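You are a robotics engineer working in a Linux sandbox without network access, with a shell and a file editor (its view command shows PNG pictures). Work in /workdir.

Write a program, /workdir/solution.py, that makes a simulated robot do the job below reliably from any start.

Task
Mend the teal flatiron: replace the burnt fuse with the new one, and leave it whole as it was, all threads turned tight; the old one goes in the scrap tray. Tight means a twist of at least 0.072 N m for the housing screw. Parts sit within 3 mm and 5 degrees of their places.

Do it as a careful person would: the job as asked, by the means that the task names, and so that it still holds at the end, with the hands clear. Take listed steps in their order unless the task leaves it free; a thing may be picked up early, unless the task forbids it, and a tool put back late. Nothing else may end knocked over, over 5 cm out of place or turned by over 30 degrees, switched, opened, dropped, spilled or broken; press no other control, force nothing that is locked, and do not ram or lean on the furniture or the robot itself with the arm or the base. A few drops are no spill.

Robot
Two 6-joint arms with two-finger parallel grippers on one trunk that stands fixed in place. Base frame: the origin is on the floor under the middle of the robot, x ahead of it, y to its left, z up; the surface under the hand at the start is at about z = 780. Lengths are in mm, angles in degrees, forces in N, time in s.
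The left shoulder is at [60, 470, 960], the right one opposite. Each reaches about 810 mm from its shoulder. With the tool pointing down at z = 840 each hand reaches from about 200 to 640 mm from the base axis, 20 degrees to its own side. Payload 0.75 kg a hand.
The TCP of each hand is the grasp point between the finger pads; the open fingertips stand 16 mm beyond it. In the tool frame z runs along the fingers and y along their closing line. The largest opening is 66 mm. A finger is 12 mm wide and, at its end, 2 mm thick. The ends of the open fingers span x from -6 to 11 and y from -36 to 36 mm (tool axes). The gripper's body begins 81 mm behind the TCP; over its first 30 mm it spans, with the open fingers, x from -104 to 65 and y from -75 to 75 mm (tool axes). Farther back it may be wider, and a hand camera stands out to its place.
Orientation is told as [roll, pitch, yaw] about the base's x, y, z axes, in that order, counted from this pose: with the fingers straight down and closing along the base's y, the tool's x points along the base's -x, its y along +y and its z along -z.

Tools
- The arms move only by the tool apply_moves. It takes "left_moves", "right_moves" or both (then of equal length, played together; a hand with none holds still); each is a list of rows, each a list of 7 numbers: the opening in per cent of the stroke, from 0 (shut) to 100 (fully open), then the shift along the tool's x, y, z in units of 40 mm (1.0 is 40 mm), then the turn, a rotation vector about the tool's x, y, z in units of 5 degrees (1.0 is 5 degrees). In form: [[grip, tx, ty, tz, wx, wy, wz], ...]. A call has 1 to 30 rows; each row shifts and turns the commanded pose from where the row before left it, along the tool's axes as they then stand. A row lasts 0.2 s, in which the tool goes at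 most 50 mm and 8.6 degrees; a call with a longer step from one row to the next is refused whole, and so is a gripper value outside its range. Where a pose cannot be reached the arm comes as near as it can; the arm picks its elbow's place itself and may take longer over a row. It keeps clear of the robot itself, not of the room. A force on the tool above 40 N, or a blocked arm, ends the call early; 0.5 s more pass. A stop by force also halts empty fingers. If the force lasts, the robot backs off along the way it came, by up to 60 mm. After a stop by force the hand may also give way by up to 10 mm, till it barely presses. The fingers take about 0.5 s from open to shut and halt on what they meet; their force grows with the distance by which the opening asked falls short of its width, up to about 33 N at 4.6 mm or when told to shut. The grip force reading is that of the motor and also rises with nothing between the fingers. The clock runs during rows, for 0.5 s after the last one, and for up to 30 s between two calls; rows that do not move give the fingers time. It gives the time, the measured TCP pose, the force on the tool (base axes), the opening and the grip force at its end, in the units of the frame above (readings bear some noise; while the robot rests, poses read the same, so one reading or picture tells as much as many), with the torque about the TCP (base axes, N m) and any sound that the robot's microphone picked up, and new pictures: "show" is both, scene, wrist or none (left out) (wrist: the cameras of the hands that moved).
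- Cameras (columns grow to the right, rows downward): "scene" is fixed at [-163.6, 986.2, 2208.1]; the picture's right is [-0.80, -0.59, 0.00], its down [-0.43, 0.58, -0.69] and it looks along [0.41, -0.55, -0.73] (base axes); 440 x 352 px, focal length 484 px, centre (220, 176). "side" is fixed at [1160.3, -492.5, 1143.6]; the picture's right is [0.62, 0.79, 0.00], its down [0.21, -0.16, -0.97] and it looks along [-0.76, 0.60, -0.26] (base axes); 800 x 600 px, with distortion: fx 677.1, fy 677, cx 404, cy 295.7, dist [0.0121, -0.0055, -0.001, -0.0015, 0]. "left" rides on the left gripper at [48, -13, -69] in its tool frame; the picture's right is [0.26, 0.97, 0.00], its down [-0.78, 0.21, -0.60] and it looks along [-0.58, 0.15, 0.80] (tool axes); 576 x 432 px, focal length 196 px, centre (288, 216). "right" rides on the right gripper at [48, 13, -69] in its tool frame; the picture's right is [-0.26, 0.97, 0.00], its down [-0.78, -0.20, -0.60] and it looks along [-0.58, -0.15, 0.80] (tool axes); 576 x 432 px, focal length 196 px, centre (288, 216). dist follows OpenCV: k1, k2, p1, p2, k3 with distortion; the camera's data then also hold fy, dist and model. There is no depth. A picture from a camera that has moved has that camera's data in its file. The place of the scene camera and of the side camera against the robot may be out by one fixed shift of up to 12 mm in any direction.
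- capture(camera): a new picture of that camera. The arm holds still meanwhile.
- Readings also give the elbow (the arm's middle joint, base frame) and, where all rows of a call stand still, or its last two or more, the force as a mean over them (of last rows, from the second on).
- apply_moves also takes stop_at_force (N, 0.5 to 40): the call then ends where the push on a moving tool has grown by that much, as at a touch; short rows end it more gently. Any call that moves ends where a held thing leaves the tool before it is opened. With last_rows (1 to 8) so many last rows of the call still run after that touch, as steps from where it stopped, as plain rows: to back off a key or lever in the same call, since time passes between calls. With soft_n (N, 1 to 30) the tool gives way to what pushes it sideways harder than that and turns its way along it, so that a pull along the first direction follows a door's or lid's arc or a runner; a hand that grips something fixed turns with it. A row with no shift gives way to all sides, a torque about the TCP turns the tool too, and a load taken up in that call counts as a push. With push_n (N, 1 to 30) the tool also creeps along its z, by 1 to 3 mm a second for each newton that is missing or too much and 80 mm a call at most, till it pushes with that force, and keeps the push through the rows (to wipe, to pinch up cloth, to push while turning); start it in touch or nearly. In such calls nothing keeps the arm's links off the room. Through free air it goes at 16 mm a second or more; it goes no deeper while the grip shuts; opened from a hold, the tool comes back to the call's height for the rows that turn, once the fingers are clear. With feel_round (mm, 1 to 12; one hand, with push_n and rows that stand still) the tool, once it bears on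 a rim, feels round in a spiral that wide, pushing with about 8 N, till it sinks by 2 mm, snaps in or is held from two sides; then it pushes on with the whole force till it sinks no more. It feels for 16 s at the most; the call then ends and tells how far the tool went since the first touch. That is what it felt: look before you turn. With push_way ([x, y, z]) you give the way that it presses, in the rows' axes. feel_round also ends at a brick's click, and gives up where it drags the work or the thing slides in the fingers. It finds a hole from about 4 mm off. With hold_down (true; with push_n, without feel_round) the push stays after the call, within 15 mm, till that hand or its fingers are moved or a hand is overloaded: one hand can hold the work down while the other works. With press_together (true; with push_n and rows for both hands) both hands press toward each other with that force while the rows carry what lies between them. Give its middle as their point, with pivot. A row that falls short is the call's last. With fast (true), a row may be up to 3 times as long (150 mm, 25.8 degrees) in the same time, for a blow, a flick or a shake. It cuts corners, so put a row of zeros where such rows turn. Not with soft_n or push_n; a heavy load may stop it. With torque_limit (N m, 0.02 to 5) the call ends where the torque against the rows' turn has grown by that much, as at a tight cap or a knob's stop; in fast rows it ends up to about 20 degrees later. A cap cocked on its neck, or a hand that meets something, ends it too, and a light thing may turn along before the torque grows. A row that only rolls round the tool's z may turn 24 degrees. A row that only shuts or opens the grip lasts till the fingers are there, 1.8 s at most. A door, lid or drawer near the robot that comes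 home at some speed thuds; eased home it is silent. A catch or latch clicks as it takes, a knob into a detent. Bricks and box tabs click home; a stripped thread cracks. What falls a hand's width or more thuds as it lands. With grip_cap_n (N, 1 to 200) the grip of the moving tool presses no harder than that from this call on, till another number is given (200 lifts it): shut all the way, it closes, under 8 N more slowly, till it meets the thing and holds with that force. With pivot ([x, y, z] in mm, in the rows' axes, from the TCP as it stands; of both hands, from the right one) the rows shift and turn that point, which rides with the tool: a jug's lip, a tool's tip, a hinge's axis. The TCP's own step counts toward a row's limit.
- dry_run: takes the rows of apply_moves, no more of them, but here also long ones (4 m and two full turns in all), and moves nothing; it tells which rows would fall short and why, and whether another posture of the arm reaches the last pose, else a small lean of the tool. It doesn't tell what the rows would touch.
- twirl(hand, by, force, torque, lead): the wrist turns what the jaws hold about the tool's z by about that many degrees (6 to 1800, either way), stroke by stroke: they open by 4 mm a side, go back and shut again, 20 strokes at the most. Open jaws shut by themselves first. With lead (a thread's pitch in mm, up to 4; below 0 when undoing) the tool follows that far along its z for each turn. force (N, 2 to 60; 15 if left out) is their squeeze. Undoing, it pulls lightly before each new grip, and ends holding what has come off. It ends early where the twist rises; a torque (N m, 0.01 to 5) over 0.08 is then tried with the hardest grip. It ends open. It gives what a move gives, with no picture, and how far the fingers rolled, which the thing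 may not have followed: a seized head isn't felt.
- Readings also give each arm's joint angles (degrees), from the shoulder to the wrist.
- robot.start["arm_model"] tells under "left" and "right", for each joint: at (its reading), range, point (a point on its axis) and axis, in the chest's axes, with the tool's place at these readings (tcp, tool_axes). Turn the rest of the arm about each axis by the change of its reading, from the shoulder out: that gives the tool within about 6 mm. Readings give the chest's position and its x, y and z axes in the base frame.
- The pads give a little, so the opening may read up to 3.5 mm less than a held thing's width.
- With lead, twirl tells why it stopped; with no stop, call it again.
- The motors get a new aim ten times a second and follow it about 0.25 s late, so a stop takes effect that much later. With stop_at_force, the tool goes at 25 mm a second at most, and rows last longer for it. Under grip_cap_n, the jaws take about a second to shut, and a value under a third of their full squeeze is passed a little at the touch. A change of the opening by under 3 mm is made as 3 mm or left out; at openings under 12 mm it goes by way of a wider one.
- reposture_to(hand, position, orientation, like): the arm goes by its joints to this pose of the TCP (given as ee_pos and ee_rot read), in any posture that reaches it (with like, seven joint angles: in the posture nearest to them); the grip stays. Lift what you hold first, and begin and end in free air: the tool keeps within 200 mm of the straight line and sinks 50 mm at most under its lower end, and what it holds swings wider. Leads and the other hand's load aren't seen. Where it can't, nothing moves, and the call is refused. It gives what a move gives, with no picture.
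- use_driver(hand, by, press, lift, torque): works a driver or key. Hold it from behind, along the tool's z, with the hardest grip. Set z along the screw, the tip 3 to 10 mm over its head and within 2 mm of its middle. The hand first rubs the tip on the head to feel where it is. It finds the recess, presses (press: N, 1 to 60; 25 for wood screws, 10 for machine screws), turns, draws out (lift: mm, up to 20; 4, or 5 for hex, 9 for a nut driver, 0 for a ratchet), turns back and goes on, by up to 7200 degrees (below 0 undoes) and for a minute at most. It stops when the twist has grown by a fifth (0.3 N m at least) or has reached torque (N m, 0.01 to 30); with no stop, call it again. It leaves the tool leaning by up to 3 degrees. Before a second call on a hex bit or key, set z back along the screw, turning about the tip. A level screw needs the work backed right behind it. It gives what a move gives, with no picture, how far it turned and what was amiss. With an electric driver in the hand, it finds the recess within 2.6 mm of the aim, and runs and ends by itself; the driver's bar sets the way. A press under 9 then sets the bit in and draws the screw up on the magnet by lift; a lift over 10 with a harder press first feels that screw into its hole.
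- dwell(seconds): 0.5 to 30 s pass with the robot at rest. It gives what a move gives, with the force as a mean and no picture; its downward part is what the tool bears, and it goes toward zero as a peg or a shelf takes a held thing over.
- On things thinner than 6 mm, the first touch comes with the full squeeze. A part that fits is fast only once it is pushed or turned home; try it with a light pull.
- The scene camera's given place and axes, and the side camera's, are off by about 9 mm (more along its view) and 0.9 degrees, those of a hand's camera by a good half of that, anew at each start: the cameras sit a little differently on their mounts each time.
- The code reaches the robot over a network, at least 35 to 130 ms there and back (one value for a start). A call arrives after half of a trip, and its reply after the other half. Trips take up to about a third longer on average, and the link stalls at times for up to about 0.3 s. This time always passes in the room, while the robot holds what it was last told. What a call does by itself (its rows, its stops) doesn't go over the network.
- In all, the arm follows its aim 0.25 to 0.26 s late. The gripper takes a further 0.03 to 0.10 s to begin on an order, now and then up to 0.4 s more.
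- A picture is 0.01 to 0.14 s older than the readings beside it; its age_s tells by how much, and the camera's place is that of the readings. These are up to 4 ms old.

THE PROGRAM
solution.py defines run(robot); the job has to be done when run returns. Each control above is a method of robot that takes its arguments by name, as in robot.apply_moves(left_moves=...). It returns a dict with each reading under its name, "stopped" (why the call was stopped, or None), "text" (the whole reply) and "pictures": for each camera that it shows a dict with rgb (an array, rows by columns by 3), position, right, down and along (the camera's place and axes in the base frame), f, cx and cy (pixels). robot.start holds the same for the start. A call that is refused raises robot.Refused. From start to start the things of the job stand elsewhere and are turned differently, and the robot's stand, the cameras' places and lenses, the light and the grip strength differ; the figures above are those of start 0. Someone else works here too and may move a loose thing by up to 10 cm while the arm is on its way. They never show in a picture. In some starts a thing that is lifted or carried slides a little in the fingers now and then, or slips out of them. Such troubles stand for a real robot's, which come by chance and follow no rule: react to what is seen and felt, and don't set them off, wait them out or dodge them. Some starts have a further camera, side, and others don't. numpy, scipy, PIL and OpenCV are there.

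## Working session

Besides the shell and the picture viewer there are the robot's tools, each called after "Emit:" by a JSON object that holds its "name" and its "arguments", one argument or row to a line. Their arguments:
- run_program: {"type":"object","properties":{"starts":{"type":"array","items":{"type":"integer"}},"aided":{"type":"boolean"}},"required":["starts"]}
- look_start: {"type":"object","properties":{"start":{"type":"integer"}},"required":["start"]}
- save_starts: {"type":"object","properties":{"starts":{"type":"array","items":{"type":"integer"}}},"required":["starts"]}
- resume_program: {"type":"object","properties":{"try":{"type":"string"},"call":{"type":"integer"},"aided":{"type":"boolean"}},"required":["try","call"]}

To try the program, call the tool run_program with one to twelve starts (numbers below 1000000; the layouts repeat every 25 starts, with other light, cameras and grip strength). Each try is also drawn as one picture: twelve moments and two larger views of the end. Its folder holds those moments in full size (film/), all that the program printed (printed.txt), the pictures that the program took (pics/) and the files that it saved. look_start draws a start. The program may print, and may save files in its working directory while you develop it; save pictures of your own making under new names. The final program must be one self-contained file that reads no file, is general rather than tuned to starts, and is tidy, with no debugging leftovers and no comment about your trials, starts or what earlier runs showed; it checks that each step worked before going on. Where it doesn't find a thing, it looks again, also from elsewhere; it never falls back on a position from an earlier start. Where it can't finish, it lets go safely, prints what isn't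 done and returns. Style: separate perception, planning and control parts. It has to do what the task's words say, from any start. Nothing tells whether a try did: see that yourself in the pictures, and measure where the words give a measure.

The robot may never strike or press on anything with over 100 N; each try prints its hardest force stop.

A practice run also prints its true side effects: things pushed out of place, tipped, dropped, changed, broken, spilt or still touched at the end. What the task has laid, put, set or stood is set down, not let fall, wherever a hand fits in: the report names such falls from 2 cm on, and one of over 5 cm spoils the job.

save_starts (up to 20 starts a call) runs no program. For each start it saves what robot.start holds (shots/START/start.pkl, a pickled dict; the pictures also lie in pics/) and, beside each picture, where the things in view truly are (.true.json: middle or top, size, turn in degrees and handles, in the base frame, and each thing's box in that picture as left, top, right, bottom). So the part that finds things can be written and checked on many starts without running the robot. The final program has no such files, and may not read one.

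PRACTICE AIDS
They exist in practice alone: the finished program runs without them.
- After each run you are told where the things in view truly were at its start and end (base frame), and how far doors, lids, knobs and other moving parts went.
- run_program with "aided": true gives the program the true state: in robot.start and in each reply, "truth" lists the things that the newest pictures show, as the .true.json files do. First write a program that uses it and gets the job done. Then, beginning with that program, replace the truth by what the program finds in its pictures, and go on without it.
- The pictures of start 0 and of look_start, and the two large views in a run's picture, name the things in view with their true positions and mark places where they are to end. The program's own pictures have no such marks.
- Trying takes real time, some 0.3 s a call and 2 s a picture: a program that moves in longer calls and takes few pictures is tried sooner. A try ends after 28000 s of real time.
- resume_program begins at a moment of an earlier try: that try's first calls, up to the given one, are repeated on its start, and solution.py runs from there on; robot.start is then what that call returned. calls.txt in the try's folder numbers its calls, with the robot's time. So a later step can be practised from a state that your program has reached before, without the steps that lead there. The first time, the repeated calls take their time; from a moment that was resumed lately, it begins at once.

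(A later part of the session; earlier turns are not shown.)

```bash
cd /workdir && cat src/d_plan.py
```

```text
PAD_X, TIP_Z = 3.4, 16.7
TIP_CORNERS = box((-1.5, 8.4), (0,), (TIP_Z,))
FARTHEST = 596.0

# Where the pads go on a part: the point between them, how far past the TCP that lies, the headings that the
# tool's x may take, the width read when it is held, the opening to come with and how low the fingertips may go.
Hold = namedtuple("Hold", "touch depth headings width opening floor", defaults=[0.0])
# A narrow on a part's way in: how high over its seat the part meets it, and with which point.
Gate = namedtuple("Gate", "height point")
Grip = namedtuple("Grip", "arm pose hold lean rotation helper", defaults=[None])
Move = namedtuple("Move", "grip pose")
Stance = namedtuple("Stance", "arm end lean toward swing")


class Part(Thing):
    """A part of the iron, and how it is handled.

    way_out: the shifts by which it leaves its seat. snap: the push that takes it home. turns: the turns at
    which it fits. anchors: spots at which the other hand may hold the iron down while the part is pulled out.
    """

    def __init__(self, name, shapes, holds, way_out, gates, snap=0, turns=(0,), anchors=()):
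        super().__init__(shapes, np.eye(4), name)
        self.holds, self.way_out = holds, np.array(way_out, float)
        self.gates, self.snap, self.turns, self.anchors = gates, snap, turns, anchors

    def seats(self, iron_pose):
        return [moved(iron_pose, self.middle, np.array([0, 0, 0, 0, 0, angle])) for angle in self.turns]


def iron_parts():
    fuse_holds = [Hold((FUSE_X, 0, 20.5), 13, (0, 180), 35.0, 48, 17.2),
                  Hold((FUSE_X, 0, 20.5), 13, (90, -90), 11.5, 27, 17.2)]
    fuse_gates = [Gate(3, (FUSE_X, 0, FLOOR))]
    handle = [(x, 0, HANDLE_TOP) for x in (-65, -45, -25, -5)]
    heel_x, between_screws = np.mean(HEEL_FACES), np.mean(list(SCREWS.values()))
    parts = [
        Part("heel rest", [HEEL], [Hold((heel_x, 0, 96), 2, (90, -90), 13.5, 27)],
             [(0, 0, 25), (-12, 0, 40), (-20, 0, 66)], [Gate(20, (heel_x, 0, 19))], snap=21, anchors=handle),
        Part("housing", [HOUSING], [Hold((-17, 0, 123), 0, (0, 180), 29.5, 46)], [(0, 0, 54)],
             [Gate(41, (NEEDLE_X, 0, 16)), Gate(7.7, (between_screws, 0, 50))]),
        Part("tank", [TANK], [Hold((-18, side * 32, 51.5), 10.5, (0, 180), 32.5, 45) for side in (1, -1)],
             [(0, 0, 40)], [Gate(15, (-18, 0, SKIRT_TOP))]),
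        Part("skirt", [SKIRT], [Hold((-18, 0, 38.5), 10.5, (0, 180), 27.3, 42)], [(0, 0, 62)],
             [Gate(32, (between_screws, 0, 26))]),
        Part("burnt fuse", [BURNT_FUSE], fuse_holds, [(0, 0, 30)], fuse_gates, turns=(0, 180)),
        Part("new fuse", [NEW_FUSE], fuse_holds, [(0, 0, 30)], fuse_gates, snap=17, turns=(0, 180)),
        Part("needle", [NEEDLE], [Hold((NEEDLE_X, 0, 74), 10, (0, 30, -30), 21.5, 36)], [(0, 0, 25)], [], snap=16,
             anchors=handle)]
    return {part.name: part for part in parts}


def aimed(point, distance, lean, toward, roll=0.0):
    """The tool pointing at a point from a distance; it leans toward a heading, which its x takes too."""
    rotation = turn([0, 0, toward + 180]) @ TOOL_DOWN @ turn([0, -lean, 0]) @ turn([0, 0, roll])
    return frame(point, rotation) @ frame((0, 0, -distance))


def touching(tool, point):
    """The tool, turned as it is, with the lowest corner of its shut fingertips on a point."""
    tips = apply(tool, TIP_CORNERS)
    return shifted(tool, point - tips[tips[:, 2].argmin()])


def hand_of(tool, gap):
    return fingers_of(tool, gap) + [Thing([PALM], tool)]


def clearance(movers, obstacles, enough=40.0):
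    """The least distance between two sets of things, below zero where they overlap."""
    least = enough
    for mover, obstacle in itertools.product(movers, obstacles):
        for one, other in ((mover, obstacle), (obstacle, mover)):
            points = apply(inverse(other.pose) @ one.pose, np.vstack([shape.skin for shape in one.shapes]))
            for shape in other.shapes:
                close = points[((points > shape.low - enough) & (points < shape.high + enough)).all(1)]
                for solid in shape.solids if len(close) else ():
                    least = min(least, (close @ solid.planes[:, :3].T + solid.planes[:, 3]).max(1).min())
    return least


def reachable(arm, pose, farthest=FARTHEST):
    if not 230 < arm.calibration.stretch(pose) <= farthest:
        return False
    q = arm.calibration.joints(pose)
    return bool((q > arm.chain.low + 7).all() and (q < arm.chain.high - 7).all() and q[4] > 12)


def within_reach(arm, pose):
    """A pose drawn toward the shoulder as far as the arm needs."""
    inward = unit((arm.chain.shoulder - pose[:3, 3]) * (1, 1, 0))
    for _ in range(100):
        if arm.calibration.stretch(pose) <= FARTHEST:
            break
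        pose = shifted(pose, 4 * inward)
    return pose


def bearing(arm, point):
    """The heading from a point to the arm's shoulder."""
    way = arm.chain.shoulder - point
    return np.degrees(np.arctan2(way[1], way[0]))


def rest_pose(arm):
    return aimed(arm.chain.shoulder * (1, 1.05, 1) + (250, 0, 120), 0, 0, 180)


def stance_pose(stance, iron_pose, roll=0.0, rise=0.0, ahead=0.7):
    """The tool with its fingertips on the deck, round a screw's head that stands out by some rise.

    The head lies only a little ahead of the axis of the roll, or the strokes would drag the iron. The tool
    leans so that the corner of the fingertips at that axis is the low one.
    """
    tool = aimed((0, 0, 0), 0, stance.lean, stance.toward, 180)
    lowest = apply(tool, TIP_CORNERS)[:, 2].min()
    head = apply(tool, (ahead, 0, (lowest + 1.9 + rise - ahead * tool[2, 0]) / tool[2, 2]))
    shift = SCREWS[stance.end] - head[0], -head[1], DECK - lowest
    return iron_pose @ shifted(tool, shift) @ frame(rotation=turn([0, 0, roll]))


class Planner:
    """Chooses arms, grips, places and ways from what is known of the bench."""

    LEANS = (0, 8, 14, 20, 26, 32, -10, -20, 38, 45)
    LIFT = np.array([[0.0, 0.0, 50.0]])

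    def __init__(self, bench, arms):
        self.bench, self.arms = bench, arms

    def obstacles(self, *left_out):
        return self.bench.others(*left_out) + [Thing([BACKDROP], self.bench.board.pose)]

    def overhead(self, *left_out):
        """What a travelling hand keeps clear of."""
        return self.obstacles(*left_out) + [Thing([ODDS_AND_ENDS], self.bench.board.pose)]

    def nearest_first(self, point):
        return sorted(self.arms, key=lambda arm: np.linalg.norm(point - arm.chain.shoulder))

    # Ways and viewpoints

    def route(self, arm, goal, held=None, grip_pose=None):
        """Joint angles along a clear way to a pose, or None."""
        obstacles, start = self.overhead(held), arm.pose
        obstacles += [Thing([OTHER_HAND], other.pose) for other in self.arms if other is not arm]

        def room(q):
            tool = arm.calibration.tool(q)
            load = [held.at(tool @ inverse(grip_pose))] if held else []
            free = clearance(hand_of(tool, max(arm.gap, arm.opening)) + load, obstacles, 22 + arm.doubt)
            return free - arm.doubt, tool[:3, 3]

        def straight(a, b):
            count = int(np.linalg.norm(offset(a, b)) / 22) + 1
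            return [arm.calibration.joints(blend(a, b, (k + 1) / count)) for k in range(count)]

        def swung(a, b):
            first, last = arm.calibration.joints(a), arm.calibration.joints(b)
            count = int(max(np.abs(last - first).max() / 7, np.abs(last - first)[:3].max() / 3)) + 1
            return list(np.linspace(first, last, count + 1)[1:])

        ends = [room(arm.q), room(arm.calibration.joints(goal))]
        levels = [0, *(max(start[2, 3], goal[2, 3]) + np.array([0, 25, 50, 80, 120, 170]))]
        demands = (0.15, 20, 1.5), (0, 20, 1.5), (0, 5, 1.5), (0, 3, 4)
        for (widening, most, slack), back, inward, level in itertools.product(demands, (0, 40), (0, 60, 130), levels):
            clear = start @ frame((0, 0, -back))
            over = [within_reach(arm, raised(pose, max(level - pose[2, 3], 0))) for pose in (clear, goal)]
            middle = arm.calibration.tool(np.mean([arm.calibration.joints(pose) for pose in over], axis=0))
            middle = shifted(middle, inward * unit((arm.chain.shoulder - middle[:3, 3]) * (1, 1, 0)))
            path = straight(start, clear) if back else []
            path += straight(clear, over[0]) + swung(over[0], middle) + swung(middle, over[1]) + straight(over[1], goal)
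            if all(free >= min([most] + [end - slack + widening * np.linalg.norm(place - at) for end, at in ends])
                   for free, place in map(room, path)):
                return path
        return None

    def overview(self, arm, point, distances=(240, 180, 300), turned=0):
        """A pose from which the arm's camera sees the surroundings of a point, or None."""
        for lean, distance in itertools.product((0, 15, 30, 45), distances):
            pose = aimed(point, distance, lean, bearing(arm, point) + turned)
            if reachable(arm, pose, 585) and clearance(hand_of(pose, 66), self.overhead()) > 30:
                return pose
        return None

    def shown(self, arm, thing, pose, opening):
        """The outline of a thing as the arm's camera would see it from a pose."""
        view = View(arm.picture, arm.calibration, arm.calibration.joints(pose), opening)
        return Outline(view, thing, self.bench.others(thing) + [self.bench.board] + view.fingers)

    def close_ups(self, thing, at_work, nearest=0):
        """Arms and poses for a close look at a thing, those that show most of it first."""
        options = []
        for arm, turned in itertools.product(self.arms, (0, 70, -70)):
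            pose = self.overview(arm, thing.place, (max(70 + thing.size / 2, nearest), 170, 240), turned)
            if pose is not None:
                worth = self.shown(arm, thing, pose, arm.STROKE).worth.sum()
                options.append((worth * (1.5 if arm in at_work else 1), arm, pose))
        return [option[1:] for option in sorted(options, key=lambda option: -option[0])]

    def lookouts(self, wanted, radius, at_work):
        """Overviews, each the one that shows most of the board's cells that are still wanted, with its aim."""
        board, options = self.bench.board, []
        places = apply(board.pose, self.bench.map.cells[::4, ::4].reshape(-1, 3))
        for x, y, turned, arm in itertools.product(range(-330, 331, 110), (-150, -50, 50), (0, 70, -70), self.arms):
            point = apply(board.pose, (x, y, 0))
            pose = self.overview(arm, point, turned=turned)
            if pose is not None:
                view = View(arm.picture, arm.calibration, arm.calibration.joints(pose), arm.STROKE)
                rays = unit(places - view.eye)
                shown = view.inside(view.project(places), 25) & (np.abs(places - point) < radius - 15).all(1)
                shown &= cast(view.eye, rays, self.bench.others() + view.fingers)[3] < 0
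                options.append((arm, pose, point, shown * rays[:, 2] ** 2))
        weights = wanted(places)
        while options:
            gains = [shown @ weights * (1.5 if arm in at_work else 1) for arm, _, _, shown in options]
            arm, pose, point, shown = options.pop(int(np.argmax(gains)))
            weights = weights * (1 - 0.95 * np.sqrt(shown))
            yield arm, pose, point

    def vantage(self, arm, thing, tool, opening):
        """Of some poses over a working pose, the one whose picture will tell a thing's place best."""
        best = None
        for rise in (45, 80, 120, 170):
            pose = within_reach(arm, raised(tool, rise))
            if reachable(arm, pose) and clearance(hand_of(pose, opening), self.obstacles()) > 4:
                outline = self.shown(arm, thing, pose, opening)
                doubt = outline.doubt(thing, Bench.LYING)
                cost = doubt[0] + doubt[1] + np.radians(doubt[5]) * thing.size / 3 + 0.002 * rise
                cost += len(outline.points) < thing.fewest_edges
                if best is None or cost < best[0]:
                    best = cost, pose

    def calibration_poses(self, arm, count):
        """Views of the iron that between them tell the most of the arm's errors, in a short round."""
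        calibration, options = arm.calibration, []
        steps = np.diag(calibration.SPREAD) * 0.01
        for x, distance, lean, aside, roll in itertools.product((-70, 50), (150, 240), (0, 20, 38), (-50, 0, 50),
                                                                (-85, 0, 85)):
            point = apply(self.bench.iron.pose, (x, 0, 55))
            pose = aimed(point, distance, lean, bearing(arm, point) + aside, roll)
            if reachable(arm, pose, 585) and clearance(hand_of(pose, 66), self.overhead(), 45) >= 45:
                q = calibration.joints(pose)
                change = [offset(calibration.camera(q), calibration.camera(q, calibration.values + s)) for s in steps]
                options.append((pose, q, np.transpose(change) / 0.01 / np.array([[1.0]] * 3 + [[0.3]] * 3)))
        covariance, chosen = np.eye(len(steps)), []
        while options and len(chosen) < count:
            gains = [np.linalg.slogdet(np.eye(6) + change @ covariance @ change.T)[1] for _, _, change in options]
            chosen.append(options.pop(int(np.argmax(gains))))
            covariance = np.linalg.inv(np.linalg.inv(covariance) + chosen[-1][2].T @ chosen[-1][2])
        poses, q = [], arm.q
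        while chosen:
            pose, q, _ = chosen.pop(int(np.argmin([np.abs(option[1] - q).max() for option in chosen])))
            poses.append(pose)
        return poses

    # Grips

    def can_hold(self, grip, part, pose, way, obstacles):
        """Whether the arm can hold a part by a grip where it lies, and along the shifts of a way."""
        tool = pose @ grip.pose
        if not all(reachable(grip.arm, shifted(tool, shift)) for shift in list(way[::-1]) + [np.zeros(3)]):
            return False
        *fingers, palm = hand_of(tool, grip.hold.opening)
        return (clearance(fingers, obstacles, 5) > -1 and clearance([palm], obstacles + [part.at(pose)], 10) > 5
                and self.over_board(tool))

    def over_board(self, tool):
        """Whether the hand's body stays above whatever may lie on the board."""
        return apply(tool, PALM.corners)[:, 2].min() > self.bench.board.pose[2, 3] + 30

    def way_out(self, part):
        return part.way_out @ self.bench.iron.pose[:3, :3].T

    def way_up(self, part):
        """The shifts by which a part is lifted from where it is now."""
        if part not in self.bench.loose:
            return self.way_out(part)
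        lowest = apply(part.pose, part.corners)[:, 2].min() - self.bench.board.pose[2, 3]
        return np.array([UP * max(POST_TOP + 10 - lowest, 30)]) if part.askew else self.LIFT

    def grips(self, part, pose, way, obstacles):
        """The grips that serve for a part at a pose, the most upright first."""
        arms = self.nearest_first(apply(pose, part.middle))
        for hold, lean, arm in itertools.product(part.holds, self.LEANS, arms):
            for toward in hold.headings:
                tool = aimed(hold.touch, hold.depth, lean, toward) @ frame((-PAD_X, 0, 0))
                tool = raised(tool, max(hold.floor - apply(tool, TIP_CORNERS)[:, 2].min(), 0))
                grip = Grip(arm, tool, hold, lean, tool[:3, :3])
                if self.can_hold(grip, part, pose, way, obstacles):
                    yield grip

    def without(self, part):
        """The obstacles to handling a part: all but itself and what sits on it in the iron."""
        iron, shapes = self.bench.iron, self.bench.iron.shapes
        below = shapes[:shapes.index(part.shapes[0])] if part.shapes[0] in shapes else shapes
        return [Thing(below, iron.pose)] + self.obstacles(iron, part)

    def first_grips(self, part):
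        """The grips by which a part can be taken from where it is now."""
        pose = (part if part in self.bench.loose else self.bench.iron).pose
        return sorted(self.grips(part, pose, self.way_up(part), self.without(part)), key=self.awkwardness)

    def awkwardness(self, grip):
        return self.LEANS.index(grip.lean) + 2.5 * (grip.hold.width < 12)

    def steadying_poses(self, part, arm):
        """Poses in which an arm can hold the iron down next to a part, the best first."""
        options, obstacles = [], self.without(part)
        for spot, lean, aside, roll in itertools.product(part.anchors, (25, 38, 50, 62), (0, 35, -35), (0, 90, -90, 180)):
            point = apply(self.bench.iron.pose, spot)
            tool = touching(aimed(point, 0, lean, bearing(arm, point) + aside, roll), point)
            if (reachable(arm, tool, 588) and reachable(arm, raised(tool, 45)) and self.over_board(tool)
                    and clearance(hand_of(raised(tool, 8), 0), obstacles, 10) > 7
                    and clearance([Thing([PALM], tool)], obstacles, 20) > 15):
                options.append((lean + 0.2 * abs(aside) + 0.05 * abs(roll) + 0.5 * abs(spot[0] - part.middle[0]), tool))
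        return [tool for _, tool in sorted(options, key=lambda option: option[0])]

    def steadied_first(self, part, grips):
        """Those grips first that leave room for the other hand to hold the iron down, each with its pose for that."""
        poses, rest = {}, []
        for grip in grips:
            helper = next(arm for arm in self.arms if arm is not grip.arm)
            if helper not in poses:
                poses[helper] = [] if part in self.bench.loose else self.steadying_poses(part, helper)
            busy = [Thing([PALM], shifted(self.bench.iron.pose @ grip.pose, shift))
                    for shift in [(0, 0, 0), (0, 0, 80), self.way_out(part)[-1]]]
            busy += fingers_of(self.bench.iron.pose @ grip.pose, grip.hold.opening)
            tool = next((tool for tool in poses[helper]
                         if all(clearance([Thing([OTHER_HAND], tool)], [thing], 12) > 10 for thing in busy)), None)
            if tool is None:
                rest.append(grip)
            else:
                yield grip._replace(helper=(helper, inverse(self.bench.iron.pose) @ tool))
        yield from rest

    def stance(self, end):
        """How to stand over a screw: upright and with a wide swing, but the arm bent, as a stretched one shakes."""
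        iron, options = self.bench.iron, []
        obstacles = self.obstacles(iron) + [Thing([HANDLE, NEEDLE], iron.pose)]
        for arm, lean, swing, aside in itertools.product(self.arms, range(16, 45, 2), (22.5, 18, 14), range(-50, 51, 10)):
            stance = Stance(arm, end, lean, aside + 180 * (end == "rear"), min(swing, 30 - 0.4 * lean))
            strain = max(arm.calibration.stretch(stance_pose(stance, iron.pose)) - 540, 0)
            options.append((lean - 0.9 * stance.swing + 0.1 * abs(aside) + 0.02 * strain ** 2, stance))
        for _, stance in sorted(options, key=lambda option: option[0]):
            poses = [stance_pose(stance, iron.pose, side * stance.swing) for side in (1, -1, 0)]
            if all(reachable(stance.arm, raised(pose, 15)) and clearance(hand_of(pose, 14), obstacles, 10) > 4.3
                   for pose in poses):
                return stance
        return None

    # Places

    def spots(self, part, taken, margin=11):
        """Poses at which a part can stand on the bare board, the snuggest first."""
        chart = self.bench.map
        free = chart.bare.copy()
        for thing in taken:
            free &= ~chart.covered(thing, 3)
        centre = np.array(free.shape) // 2
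        origin = apply(self.bench.board.pose, chart.cells[tuple(centre)])
        found, overhang = [], max(0.2 * (part.size - 225), -15)
        for yaw in heading(self.bench.board.pose) + np.arange(0, 360, 30):
            thing = part.at(self.bench.laid(part, origin, yaw))

            def count(cells, width, beyond):
                stamp = chart.covered(thing, width).astype(np.float32)
                padded = np.pad(cells.astype(np.float32), np.c_[centre, free.shape - centre - 1], constant_values=beyond)
                return cv2.matchTemplate(padded, stamp, cv2.TM_CCORR)

            fits = (count(~free, margin, 0) < 0.5) & (count(free & False, -overhang, 1) < 0.5)
            room = count(free, 50, 0)
            found += [(room[i, j], yaw, apply(self.bench.board.pose, chart.cells[i, j]))
                      for i, j in 2 * np.argwhere(fits[::2, ::2])]
        return [self.bench.laid(part, place, yaw) for _, yaw, place in sorted(found, key=lambda spot: spot[0])]

    def parking(self, parts, later=()):
        """A grip and a spot for the first of some parts, such that the others find room too; or None."""
        jobs = [(part, list(itertools.islice(self.steadied_first(part, self.first_grips(part)), 8))) for part in parts]
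        hands = [thing for part in list(parts) + list(later) for grip in self.first_grips(part)[:1]
                 for thing in hand_of((part if part in self.bench.loose else self.bench.iron).pose @ grip.pose, 50)]
        order = sorted(range(len(jobs)), key=lambda k: -jobs[k][0].size)

        def arrange(moves, parked, used, margin, budget):
            if len(moves) == len(jobs):
                return moves
            part, grips = jobs[order[len(moves)]]
            spots = self.spots(part, self.bench.others(part) + parked, margin)
            obstacles = self.obstacles(part) + parked
            for grip in grips:
                tried = []
                for pose in spots:
                    if (len(tried) < 4 and all(np.linalg.norm(offset(pose, other)) > 45 for other in tried)
                            and self.can_hold(grip, part, pose, self.LIFT, obstacles)
                            and clearance(used, [part.at(pose)], 20) > 12):
                        if next(budget, None) is None:
                            return None
                        tried.append(pose)
                        plan = arrange(moves + [Move(grip, pose)], parked + [part.at(pose)],
                                       used + hand_of(pose @ grip.pose, 50), margin, budget)
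                        if plan:
                            return plan
            return None

        for margin, tries in ((16, 40), (11, 80), (7, 120)):
            plan = arrange([], [], hands, margin, iter(range(tries)))
            if plan:
                return plan[order.index(0)]
        return self.parking(parts[:-1], later) if len(parts) > 1 else None

    def carry(self, part, goals, way):
        """The move that takes a part to one of some goals, or else to where another grip can take it on."""
        obstacles, grips = self.without(part), self.first_grips(part)
        for grip, goal in itertools.product(grips, goals):
            if self.can_hold(grip, part, goal, way, obstacles):
                return Move(grip, goal), True
        onward = sorted((grip for goal in goals[::max(len(goals) // 4, 1)]
                         for grip in self.grips(part, goal, way, obstacles)),
                        key=self.awkwardness)
        obstacles = self.obstacles(part)
        for margin, most in ((22, 2), (22, 6), (12, 6), (10, 40)):
            for pose in self.spots(part, self.bench.others(part), margin)[::-1]:
                if any(self.can_hold(grip, part, pose, self.LIFT, obstacles) for grip in onward[:most]):
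                    for grip in grips[:most]:
                        if self.can_hold(grip, part, pose, self.LIFT, obstacles):
                            return Move(grip, pose), False
        return None, False
```

```bash
cd /workdir && cat src/a_geometry.py src/b_calib.py && cat dev/trace.py && cat dev/e47.py && cat dev/rv.py dev/tr.py
```

```text
import contextlib
import itertools
from collections import namedtuple

import cv2
import numpy as np
from scipy import ndimage
from scipy.interpolate import CubicSpline
from scipy.spatial import ConvexHull
from scipy.spatial.transform import Rotation

UP = np.array([0.0, 0.0, 1.0])
TOOL_DOWN = np.diag([-1.0, 1.0, -1.0])


def unit(v):
    return v / (np.linalg.norm(v, axis=-1, keepdims=True) + 1e-12)


def turn(vector):
    """Rotation matrix of a rotation vector given in degrees."""
    return cv2.Rodrigues(np.radians(np.asarray(vector, float)))[0]


def turn_of(matrix):
    """Rotation vector, in degrees, of a rotation matrix."""
    return Rotation.from_matrix(matrix[:3, :3]).as_rotvec(degrees=True)


def frame(position=(0, 0, 0), rotation=None):
    pose = np.eye(4)
    pose[:3, 3] = position
    if rotation is not None:
        pose[:3, :3] = rotation
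    return pose


def inverse(pose):
    return frame(-pose[:3, :3].T @ pose[:3, 3], pose[:3, :3].T)


def apply(pose, points):
    return np.asarray(points, float) @ pose[:3, :3].T + pose[:3, 3]


def shifted(pose, shift):
    return frame(shift) @ pose


def raised(pose, height):
    return shifted(pose, (0, 0, height))


def blend(a, b, share):
    """The pose that lies the given share of the way from a to b."""
    return frame(a[:3, 3] + share * (b[:3, 3] - a[:3, 3]),
                 a[:3, :3] @ turn(share * turn_of(a[:3, :3].T @ b[:3, :3])))


def offset(a, b):
    """Shift (mm) and turn (degrees) that lead from pose a to pose b, in base axes."""
    return np.r_[b[:3, 3] - a[:3, 3], turn_of(b[:3, :3] @ a[:3, :3].T)]


def heading(pose):
    return float(np.degrees(np.arctan2(pose[1, 0], pose[0, 0])))


def wrap(angle, period=360.0):
    return (angle + period / 2) % period - period / 2


def pose_of_reading(position, roll_pitch_yaw):
    return frame(position, Rotation.from_euler("xyz", roll_pitch_yaw, degrees=True).as_matrix() @ TOOL_DOWN)


class Chain:
    """Kinematics of one arm. Joints in degrees: swing, shoulder, elbow, twist, wrist, roll."""

    USED = [0, 1, 3, 4, 5, 6]
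    FLANGE = np.array([[0.0, 0.0, 1.0], [0.0, 1.0, 0.0], [-1.0, 0.0, 0.0]])

    def __init__(self, model, chest):
        points = np.array(model["point"]) + chest
        mirror = np.sign(model["axis"][0][2])
        self.signs = np.array([mirror, 1, 1, mirror, 1, mirror])
        self.shoulder = points[1]
        self.upper = np.linalg.norm(points[3] - points[1])
        self.fore = np.linalg.norm(points[5] - points[3])
        self.hand = np.linalg.norm(np.array(model["tcp"]) + chest - points[5])
        self.crank = 90 - model["at"][1] - np.degrees(np.arcsin((points[3] - points[1])[2] / self.upper))
        limits = np.sort(np.array(model["range"])[self.USED] * self.signs[:, None], axis=1)
        self.low, self.high = limits[:, 0], limits[:, 1]

    def joints_of(self, angles):
        return np.array(angles)[self.USED] * self.signs

    def forward(self, q, jacobian=False):
        """Tool pose, and if wanted its motion (mm, degrees) for one degree of each joint."""
        swing = turn([0, 0, q[0]])
        elbow = self.shoulder + swing @ turn([0, q[1] + self.crank, 0])[:, 2] * self.upper
        fore = swing @ turn([0, q[1] + q[2] - 90, 0])
        wrist = elbow + fore[:, 0] * self.fore
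        hand = fore @ turn([q[3], 0, 0]) @ turn([0, q[4], 0])
        pose = frame(wrist + hand[:, 0] * self.hand, hand @ turn([q[5], 0, 0]) @ self.FLANGE)
        if not jacobian:
            return pose
        axes = np.array([UP, swing[:, 1], swing[:, 1], fore[:, 0], hand[:, 1], hand[:, 0]])
        arms = pose[:3, 3] - np.array([self.shoulder, self.shoulder, elbow, wrist, wrist, wrist])
        return pose, np.vstack([np.radians(np.cross(axes, arms)).T, axes.T])

    def stretch(self, pose):
        """Distance of the wrist from the shoulder when the tool has this pose."""
        return np.linalg.norm(pose[:3, 3] - pose[:3, 2] * self.hand - self.shoulder)

    def solve(self, pose):
        """Elbow-up joints for a pose; the arm is fully stretched if the pose is too far."""
        wrist = pose[:3, 3] - pose[:3, 2] * self.hand - self.shoulder
        span = np.linalg.norm(wrist)
        bend = np.arccos(np.clip((span ** 2 - self.upper ** 2 - self.fore ** 2) / (2 * self.upper * self.fore), -1, 1))
        rise = np.arcsin(wrist[2] / span) + np.arctan2(self.fore * np.sin(bend), self.upper + self.fore * np.cos(bend))
        q = np.array([np.degrees(np.arctan2(wrist[1], wrist[0])), 90 - np.degrees(rise) - self.crank,
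                      np.degrees(bend) + self.crank, 0, 0, 0])
        rest = (turn([0, 0, q[0]]) @ turn([0, q[1] + q[2] - 90, 0])).T @ pose[:3, :3] @ self.FLANGE.T
        q[3:] = np.degrees([np.arctan2(rest[1, 0], -rest[2, 0]), np.arccos(np.clip(rest[0, 0], -1, 1)),
                            np.arctan2(rest[0, 1], rest[0, 2])])
        return q


class Calibration:
    """Maps an arm's joint readings to the true poses of its tool and camera.

    Values: joint offsets (6), sag of four joints under gravity (4), shift (3) and tilt (2) of the
    arm's foot, shift (3) and turn (3) of the camera on its mount.
    """

    SPREAD = np.array([2.0] * 3 + [2.5] * 3 + [0.4] * 4 + [7.0] * 3 + [0.7] * 2 + [4.0] * 3 + [0.4] * 3)

    def __init__(self, chain, mount):
        self.chain = chain
        self.mount = mount
        self.values = np.zeros(len(self.SPREAD))

    def _errors(self, q, values):
        errors = values[:6].copy()
        errors[1:5] += values[6:10] * self.chain.forward(q, True)[1][2, 1:5] / np.radians(500.0)
        return errors

    def _foot(self, values):
        pivot = self.chain.shoulder
        return frame(pivot + values[10:13], turn([values[13], values[14], 0])) @ frame(-pivot)

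    def camera_in_tool(self, values=None):
        values = self.values if values is None else values
        return frame(values[15:18], turn(values[18:21])) @ self.mount

    def tool(self, q, values=None):
        values = self.values if values is None else values
        return self._foot(values) @ self.chain.forward(q + self._errors(q, values))

    def camera(self, q, values=None):
        return self.tool(q, values) @ self.camera_in_tool(values)

    def stretch(self, pose):
        return self.chain.stretch(inverse(self._foot(self.values)) @ pose)

    def joints(self, pose):
        """The joint readings at which the tool truly has this pose."""
        true = self.chain.solve(inverse(self._foot(self.values)) @ pose)
        return true - self._errors(true - self.values[:6], self.values)


# ---- development trace (not part of the final program) ----
import re, pickle, builtins, time, traceback, os, copy
np.set_printoptions(precision=1, suppress=True, linewidth=220)
_logf = open('log.txt', 'w'); _D = [0]; _J = [None]; _N = [0]; _CALLS = [0]; _T = [0.0]
def log(*a): builtins.print('%6.1f %4d' % (_T[0], _CALLS[0]), ' ' * _D[0] + ' '.join(str(x) for x in a), file=_logf, flush=True)
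def _p(pose):
    return '%s y%.1f t%.1f' % (pose[:3, 3], heading(pose), np.degrees(np.arccos(min(abs(pose[2, 2]), 1))))
def _s(a):
    if isinstance(a, Arm): return a.side
    if isinstance(a, Part): return a.name
    if isinstance(a, Thing): return 'iron' if SOLEPLATE in a.shapes else 'tray' if TRAY in a.shapes else 'thing'
    if isinstance(a, Grip): return 'grip(%s lean %s w %s hd %.0f)' % (a.arm.side, a.lean, a.hold.width, heading(a.pose))
    if isinstance(a, Move): return 'move(%s -> %s)' % (_s(a.grip), _p(a.pose))
    if isinstance(a, Stance): return 'stance(%s %s lean %s to %s sw %s)' % (a.arm.side, *a[1:])
    if isinstance(a, View): return 'v%d' % getattr(a, 'n', -1)
    if isinstance(a, np.ndarray) and a.shape == (4, 4): return _p(a)
    if isinstance(a, (list, tuple)): return '[' + ','.join(_s(x) for x in a[:4]) + ('..' if len(a) > 4 else '') + ']'
    if isinstance(a, (float, np.floating)): return '%.2f' % a
    return str(a)
def _wrap(cls, name, after=None, before=True):
    f = getattr(cls, name, None)
    if f is None: return
    def g(self, *a, **k):
        if before: log('>' + name, *map(_s, a))
        _D[0] += 1; t = time.process_time()
        try: r = f(self, *a, **k)
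        finally: _D[0] -= 1
        if after:
            x = after(self, a, r); t = time.process_time() - t
            log('<' + name, x, '(cpu %.1f)' % t if t > 1.5 else '')
        return r
    setattr(cls, name, g)
def _arm(A, T=None):
    o = A.reply
    return '%s %s F%s tz %.3f gap %.1f' % (A.pose[:3, 3], '' if T is None else 'e%s' % offset(T, A.pose), A.force, np.dot(o[A.side + '_ft_torque'], A.pose[:3, 2]), A.gap)
_take = Arm.take; _SEEN = {}
def _take2(self, reply):
    _take(self, reply); _T[0] = reply['time_s']
    x = [l for l in reply['text'].splitlines() if 'heard' in l]
    for l in reply['text'].splitlines():
        key = re.sub(r'[-0-9., \[\]]+', '#', l)[:60]; _SEEN[key] = _SEEN.get(key, 0) + 1
        if not re.match(r'(time_s|left_|right_|chest|truth|heard)', l) and _SEEN[key] < 6: log('TEXT', l[:260])
    if x or reply['stopped']: log('!!', x, (reply['stopped'] or '')[:160], 'F', self.force)
Arm.take = _take2
_CENTRES = {'skirt': (0, 0, 26), 'tank': (-15, 0, 42.5), 'housing': (-1, 0, 82), 'heel rest': (-117, 0, 64), 'soleplate': (-15, 0, 30), 'new fuse': (-72, 0, 19.5), 'burnt fuse': (-72, 0, 19.5)}
class _Counted:
    def __init__(self, robot): self._r = robot; self.start = robot.start; self.Refused = robot.Refused; self.last = None
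    def __getattr__(self, n):
        f = getattr(self._r, n)
        def g(*a, **k):
            if time.time() - _W > _LIMIT: raise _Done()
            _CALLS[0] += 1; r = f(*a, **k); self.last = r; return r
        return g
_view = Arm.view
VIEWS = []
def _shapes(thing): return [next((n for n, v in globals().items() if v is s), None) or next('HEADS.' + e for e, v in HEADS.items() if v is s) for s in thing.shapes]
def _view2(self):
    v = _view(self); v.n = _N[0]; _N[0] += 1
    truth = self.robot.last.get('truth') or []; J = _J[0]
    d = dict(side=self.side, q=self.q.copy(), gap=self.gap, values=self.calibration.values.copy(), mount=self.calibration.mount, gains=self.gains.copy(), truth=truth,
             pic={k: x for k, x in self.picture.items() if k != 'rgb'}, iron=(_shapes(J.iron), J.iron.pose.copy()), board=J.bench.board.pose.copy(),
             loose=[(t.name, _shapes(t), t.pose.copy()) for t in J.bench.loose], held=J.held and J.held.name, t=_T[0], call=_CALLS[0])
    VIEWS.append(d); pickle.dump((self.robot.start['arm_model'], VIEWS), open('views.pkl', 'wb'))
    if _SAVE_PICS: cv2.imwrite('v%03d.png' % v.n, self.picture['rgb'][..., ::-1])
    out = []
    for t in truth:
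        key = next((k for k in ('soleplate', 'screw', 'needle') if k in t['name'] and 'driver' not in t['name']), None) or next((p.name for p in J.bench.loose if p.name in t['name']), None)
        if key and 'centre' in t and _LAST.get((key, round(t['centre'][1] / 60))) != (t['centre'], t.get('yaw'), t.get('tilt')):
            _LAST[key, round(t['centre'][1] / 60)] = (t['centre'], t.get('yaw'), t.get('tilt')); out.append('%s %s y%s t%s' % (key, [round(x) for x in t['centre']], t.get('yaw'), t.get('tilt')))
    log('VIEW', v.n, self.side, '| '.join(out))
    return v
_LIMIT = 5400; _W = time.time(); _LAST = {}; _SAVE_PICS = False
Arm.view = _view2
_Sighting = Bench.sighting
def _sighting(self, thing, views, spread, pose=None, **o):
    s = _Sighting(self, thing, views, spread, pose, **o); ref = thing.pose if pose is None else pose
    if not _QUIET[0]: log('sight', _s(thing), 'q%.2f n%d' % (s.quality, s.count), 'd', np.r_[apply(s.pose, thing.middle) - apply(ref, thing.middle), offset(ref, s.pose)[3:]], 'sd', s.doubt)
    return s
Bench.sighting = _sighting; _QUIET = [0]
_seek = Bench.seek
def _seek2(self, thing, *a, **k):
    _QUIET[0] += 1
    try: r = _seek(self, thing, *a, **k)
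    finally: _QUIET[0] -= 1
    log('seek', _s(thing), r, *( (thing.place, 'y%.1f' % heading(thing.pose)) if r else ())); return r
Bench.seek = _seek2
for _n in 'search pick set_down release insert stand_over turn_screw lost close_on bring draw_out stand_up'.split(): _wrap(Job, _n)
_wrap(Job, 'travel', lambda s, a, r: _s(a[0]) + ' ' + _arm(a[0], a[1]), False)
_wrap(Job, 'locate', lambda s, a, r: '%s %s %s' % (_s(a[0]), a[0].place, _p(a[0].pose)), False)
_wrap(Job, 'calibrate', lambda s, a, r: '%s %s iron %s board %s' % (a[0].side, a[0].calibration.values, _p(s.iron.pose), _p(s.bench.board.pose)))
_wrap(Job, 'ready', lambda s, a, r: _arm(a[0].arm, a[1]), False)
_wrap(Job, 'needle_hangs', lambda s, a, r: r, False)
_wrap(Arm, 'thread', lambda s, a, r: '%s focus e%s' % (_arm(s, a[0]), -s.error(a[0], a[1])), False)
for _n in ('stands_out', 'resists'): _wrap(Job, _n, lambda s, a, r: '%s %s turned %.2f' % (a[1:], r, s.out[a[0].end]), False)
_wrap(Job, 'pick', lambda s, a, r: _arm(a[1].arm), False)
_wrap(Job, 'back_off', lambda s, a, r: _arm(a[0]), False)
for _n in ('parking', 'carry', 'stance'): _wrap(Planner, _n, lambda s, a, r: _s(r), False)
_wrap(Arm, 'settle', lambda s, a, r: _arm(s, a[0]) + (' focus e%s' % -s.error(a[0], a[4]) if len(a) > 4 else ''), False)
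_wrap(Arm, 'sink', lambda s, a, r: _s(r) + ' ' + _arm(s, a[0]), False)
for _n in ('grip', 'press', 'strokes', 'shift'): _wrap(Arm, _n, lambda s, a, r: _s(a) + ' ' + _arm(s), False)
_fh = find_head
def find_head(view, place, *a):
    r = _fh(view, place, *a); log('head', r if r is None else (r - place)[:2], 'in tool', r if r is None else apply(inverse(view.tool), r)); return r
_resync = Arm.resync
def _resync2(self):
    q, c, p = self.q.copy(), self.command.copy(), self.pose; _resync(self); d = offset(p, self.pose)
    if np.abs(d).max() > 1.5 or np.abs(c - self.idle).max() > 2.5 or (c == self.command).all(): log('resync', self.side, 'lead was', c - q, 'moved', d, 'REFUSED' * bool((c == self.command).all()))
Arm.resync = _resync2
_wrap(Job, 'weigh_up', lambda s, a, r: '%s F%s' % (offset(s._g0, s.grip.pose), s.grip.arm.force), False); _wu = Job.weigh_up
def _wu2(self): self._g0 = self.grip.pose; return _wu(self)
Job.weigh_up = _wu2
_cand = candidates
def candidates(*a, **k):
    r = _cand(*a, **k)
    if not _QUIET[0]: log('cands', ['%.2f %s' % (s, apply(p, a[1].middle)[:2].round()) for s, p in r])
    return r
MOVES = []; _play = Arm.play
def _play2(self, commands, rest=1, **o):
    q0, c0 = self.q.copy(), self.command.copy(); r = _play(self, commands, rest, **o)
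    MOVES.append((_CALLS[0], self.side, q0, c0, len(commands), self.q.copy(), self.command.copy(), self.force.copy(), _AIM[0])); _AIM[0] = None
    if len(MOVES) % 20 == 0: pickle.dump(MOVES, open('moves.pkl', 'wb'))
    return r
Arm.play = _play2; _nudge = Arm.nudge; _AIM = [None]
def _nudge2(self, target, *a, **k):
    _AIM[0] = self.calibration.joints(target); return _nudge(self, target, *a, **k)
Arm.nudge = _nudge2
for _c in (Mishap, Stuck):
    def _init(self, *a): Exception.__init__(self, *a); log('**', type(self).__name__, *a)
    _c.__init__ = _init
_steps = Job.steps
class _Done(BaseException): pass
def _steps2(self):
    def one(name, f):
        def g():
            if _UNTIL and _UNTIL in name: raise _Done()
            log('==', name, 'wall %.0f' % (time.time() - _W)); return f()
        return name, g
    return [one(*s) for s in _steps(self)]
Job.steps = _steps2; _UNTIL = None
def run(robot):
    global _W
    _W = time.time()
    job = _J[0] = Job(_Counted(robot))
    m = re.search(r'(?:start|mock/)(\d+)', os.getcwd()); job.n = int(m.group(1)) if m else int(sum(robot.start['left_ee_pos']) * 10); log('cwd', os.getcwd(), job.n)
    try: job.run()
    except _Done: pass
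    except Exception: log(traceback.format_exc()); print(traceback.format_exc()[-500:])
    log('== end wall %.0f' % (time.time() - _W))

# experiment: toppled screws (some starts) and forced drops (others)
_LIMIT = 4700
_SLIP = [None, 0.0]
_follow = Arm.follow
def _follow2(self, path):
    J = _J[0]
    if _SLIP[0] and J.held is _SLIP[0] and J.grip.arm is self:
        pts = np.array([self.pose[:3, 3]] + [self.calibration.tool(q)[:3, 3] for q in path]); run_ = np.cumsum(np.linalg.norm(np.diff(pts, axis=0), axis=1))
        if run_[-1] > _SLIP[1]:
            k = int(np.argmax(run_ > _SLIP[1])); a = self.q if k == 0 else path[k - 1]; before = run_[k - 1] if k else 0
            _follow(self, list(path[:k]) + [a + (path[k] - a) * (_SLIP[1] - before) / (run_[k] - before)])
            part = J.held; _SLIP[0] = None
            log('DROP', part.name, 'from', offset(J.iron.pose, self.pose @ inverse(J.grip.pose)))
            self.grip(J.grip.hold.width + 5, 3); p = self.pose; J.held = None; self.line(raised(p, 20)); self.grip(0, 4); J.held = part; truth(J, part.name, 'screw', 'needle', 'soleplate')
            return 'stopped: the held thing left the tool'
        _SLIP[1] -= run_[-1]
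    return _follow(self, path)
Arm.follow = _follow2
def truth(J, *names):
    T = J.arms[0].robot.capture(camera='scene').get('truth') or []
    T = [t for t in T if any(n in t['name'] for n in names) and 'driver' not in t['name'] and 'centre' in t and t['centre'][0] < 760]
    log('TRUE', ' | '.join('%s %s y%s t%s' % (t['name'].split()[-1], [round(x) for x in t['centre']], t.get('yaw'), t.get('tilt')) for t in T)); return T
def screw_truth(J, end):
    at = apply(J.iron.pose, (SCREWS[end], 0, DECK)); T = [t for t in truth(J, 'screw') if np.linalg.norm(np.array(t['centre'])[:2] - at[:2]) < 30 and t['centre'][2] > 845]
    return T[0].get('tilt') if T else None
ARCS = {'mid': ((0.25, 2.0), (0.6, 3.5), (1, 4.0), (1, 1.5)), 'high': ((0.15, 2.8), (0.5, 5.0), (1, 5.5), (1, 2.0)), 'low': ((0.5, 1.5), (1, 2.2))}
_su = Job.stand_up
def _su2(self, stance, leaning):
    name = _RNG.choice(['mid', 'mid', 'high', 'low']); self.ARC, self.PINCH = ARCS[name], float(_RNG.choice([1.5, 4]))
    t0 = screw_truth(self, stance.end); ahead = unit(self.at_screw(stance)[:3, 0] * (1, 1, 0)); p0 = self.iron.pose
    _su(self, stance, leaning); t1 = screw_truth(self, stance.end)
    log('CURE', stance.end, name, self.PINCH, 'lean', stance.lean, 'along %.1f across %.1f' % (leaning @ ahead, np.cross(ahead, leaning)[2]), 'gap', _GAP[0], 'tilt', t0, '->', t1)
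Job.stand_up = _su2
_GAP = [0]; _pin = Arm.pinching
@contextlib.contextmanager
def _pin2(self, force):
    with _pin(self, force):
        _GAP[0] = [self.gap]; log('pinch', force, _arm(self), 'ff', self.reply[self.side + '_finger_force'])
        yield
        _GAP[0].append(self.gap)
Arm.pinching = _pin2
_wrap(Job, 'recover', lambda s, a, r: '', False); _wrap(Bench, 'seek_fallen', lambda s, a, r: '%s %s %s askew %s' % (r, a[0].place, _p(a[0].pose), a[0].askew))
def topple(J):
    housing = J.parts['housing']; grip = J.any_grip(housing); arm = grip.arm
    if _RNG.random() < 0.25:
        _SLIP[:] = housing, _RNG.uniform(22, 42)
        try: J.pick(housing, grip)
        except Mishap: J.recover()
        if J.held: _SLIP[0] = None; J.arms[0].robot; arm.sink(J.iron.pose @ grip.pose, step=5); J.leave_in_seat()
        if housing in J.bench.loose: J.attempt(lambda: J.put_on(housing))
        return
    J.close_on(J.iron, grip); start = arm.pose; a = _RNG.uniform(0, 6.283); d = 2.0 * np.array([np.cos(a), np.sin(a), 0])
    arm.line(raised(start, 14), 3); arm.settle(shifted(raised(start, 13), d), .4, 1.2); arm.sink(shifted(raised(start, 4), d)); arm.sink(start, beyond=2, bearing=4)
    arm.resync(); arm.grip(46, 3); J.back_off(arm)
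_st47 = Job.steps
def _st47b(self):
    global _RNG
    _RNG = np.random.default_rng(self.n); J = self; S = _st47(self); P = self.parts
    def cure(end):
        t = screw_truth(J, end); log('START', end, t)
        if t is None or t >= 15:
            for _ in range(2):
                try: J.back_off(J.stand_over(end).arm, 25); break
                except Mishap: pass
            log('RESULT', end, t, '->', screw_truth(J, end))
    def dropped(name, f, p):
        first = [True]
        def g():
            if first[0]: _SLIP[:] = (P[name], _RNG.uniform(35, 125)) if _RNG.random() < p else (None, 0); log('== x', name, _SLIP[1], 'wall %.0f' % (time.time() - _W))
            first[0] = False; f(); truth(J, name, 'soleplate')
        return name, g
    if self.n % 25 in (8, 17, 22, 3, 12, 0, 5):
        return S[:5] + [('t', lambda: (log('== topple wall %.0f' % (time.time() - _W)), topple(J))), ('n', lambda: cure('nose')), ('r', lambda: cure('rear'))] * 30
    def off(name, rest):
        if P[name] not in J.bench.loose: J.parked = [p for p in J.parked if p is not P[name]]
        J.take_off(P[name], [P[n] for n in rest])
    on = lambda n, p: dropped(n, lambda: J.put_on(P[n]), p); of = lambda n, r, p: dropped(n, lambda: off(n, r), p)
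    return (S[:6] + [of('tank', ['skirt'], 1), of('skirt', [], 1), dropped('burnt fuse', S[8][1], .6), on('new fuse', .6), on('skirt', .4), of('skirt', [], 1), on('skirt', 0), on('tank', .4),
                     of('tank', [], 1), on('tank', 0), on('housing', .7), S[13], S[14]])
Job.steps = _st47b
"""load the views of a run: V=load('054_start30'); V[k].bench is the belief just before that view"""
exec(open('/workdir/dev/lib.py').read())
sys.path.insert(0,'/workdir/dev')
def _shape(n): return HEADS[n[6:]] if n.startswith('HEADS.') else globals()[n]
class Views:
    def __init__(s,run):
        s.dir=glob.glob('/workdir/runs/'+run)[0] if not run.startswith('/') else run
        s.model,s.D=pickle.load(open(s.dir+'/views.pkl','rb'))
        s.files=[f for f in sorted(glob.glob(s.dir+'/pics/*.png'),key=lambda f:int(f.split('/')[-1].split('_')[0])) if not f.split('/')[-1].startswith('000') and 'scene' not in f.split('/')[-1]] or sorted(glob.glob(s.dir+'/v*.png'))
    def __len__(s): return len(s.D)
    def __getitem__(s,k):
        d=s.D[k]; c=Calibration(Chain(s.model[d['side']],np.array([0,0,960.])),d['mount']); c.values=d['values']
        raw=cv2.imread(s.files[k])[...,::-1].copy(); v=View(dict(d['pic'],rgb=raw),c,d['q'],d['gap']); v.develop(d['gains']); v.raw=raw; v.name='%s v%d'%(s.dir.split('start')[-1],k); v.d=d; v.truth=d['truth']
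        B=v.bench=Bench(Thing([_shape(n) for n in d['iron'][0]],d['iron'][1],'iron')); B.board.pose=d['board']; B.loose=[Thing([_shape(n) for n in sh],p,nm) for nm,sh,p in d['loose']]
        v.balance(B.board,B.others()); return v
    def true(s,k,name): return [t for t in s.D[k]['truth'] if name in t['name']]
load=Views
def draw(view,outlines=(),s=2,crop=None,gam=.8,label='',r=.8):
    im=cv2.resize(np.clip(view.rgb,0,255).astype(np.uint8),None,fx=s,fy=s,interpolation=cv2.INTER_CUBIC); im=(255*(im/255.)**gam).astype(np.uint8)
    for o,P in outlines:
        for a,w,e in zip(view.project(apply(P,o.points)),o.weights,o.misses(P)):
            if abs(a).max()<3000: cv2.circle(im,(int((a[0]*s-.5)*8),int((a[1]*s-.5)*8)),int(8*r),(0,255,0) if w>.3 and abs(e)<1.2 else (255,0,255),-1,cv2.LINE_AA,3)
    if crop is not None: im=im[int(crop[1]*s):int(crop[3]*s),int(crop[0]*s):int(crop[2]*s)].copy()
    cv2.putText(im,view.name+' '+label,(3,12),0,.45,(255,255,0),1,cv2.LINE_AA); return im
def show(v,thing=None,spread=Bench.LYING,**k):
    thing=thing or v.bench.iron; S=v.bench.sighting(thing,[v],spread)
    return draw(v,[(S.outlines[0],S.pose)],label='q%.2f n%d'%(S.quality,S.count),**k)
def around(v,p,w=60,h=45):
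    u=np.clip(v.project(np.array(p,float)),(w,h),v.size-(w,h)).astype(int); return (u[0]-w,u[1]-h,u[0]+w,u[1]+h)
def sheet(ims,cols=2,out='/workdir/v/m.png'):
    h=max(i.shape[0] for i in ims); w=max(i.shape[1] for i in ims); ims=[np.pad(i,((0,h-i.shape[0]),(0,w-i.shape[1]),(0,0))) for i in ims]; ims+=[ims[0]*0]*(-len(ims)%cols)
    cv2.imwrite(out,np.vstack([np.hstack(ims[i:i+cols]) for i in range(0,len(ims),cols)])[...,::-1])
"""true states over a run: tr.py run name-substrings [from_t to_t]"""
import sys,pickle,numpy as np
run=sys.argv[1]; keys=sys.argv[2].split(','); t0,t1=(float(sys.argv[3]),float(sys.argv[4])) if len(sys.argv)>3 else (0,1e9)
D=pickle.load(open('/workdir/runs/'+run+'/views.pkl','rb'))[1]; last={}
for k,v in enumerate(D):
    if not t0<=v['t']<=t1: continue
    out=[]
    for t in v['truth']:
        if any(s in t['name'] for s in keys) and 'centre' in t and 'driver' not in t['name']:
            s='%s %s y%s t%s'%(t['name'].split()[-1],[round(x) for x in t['centre']],t.get('yaw'),t.get('tilt'))
            if s not in last.get(t['name'],[])[-2:]: out.append(s)
            last.setdefault(t['name'],[]).append(s)
    if out: print('v%d %.0f %s'%(k,v['t'],v['held'] or ''),' | '.join(out))
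```

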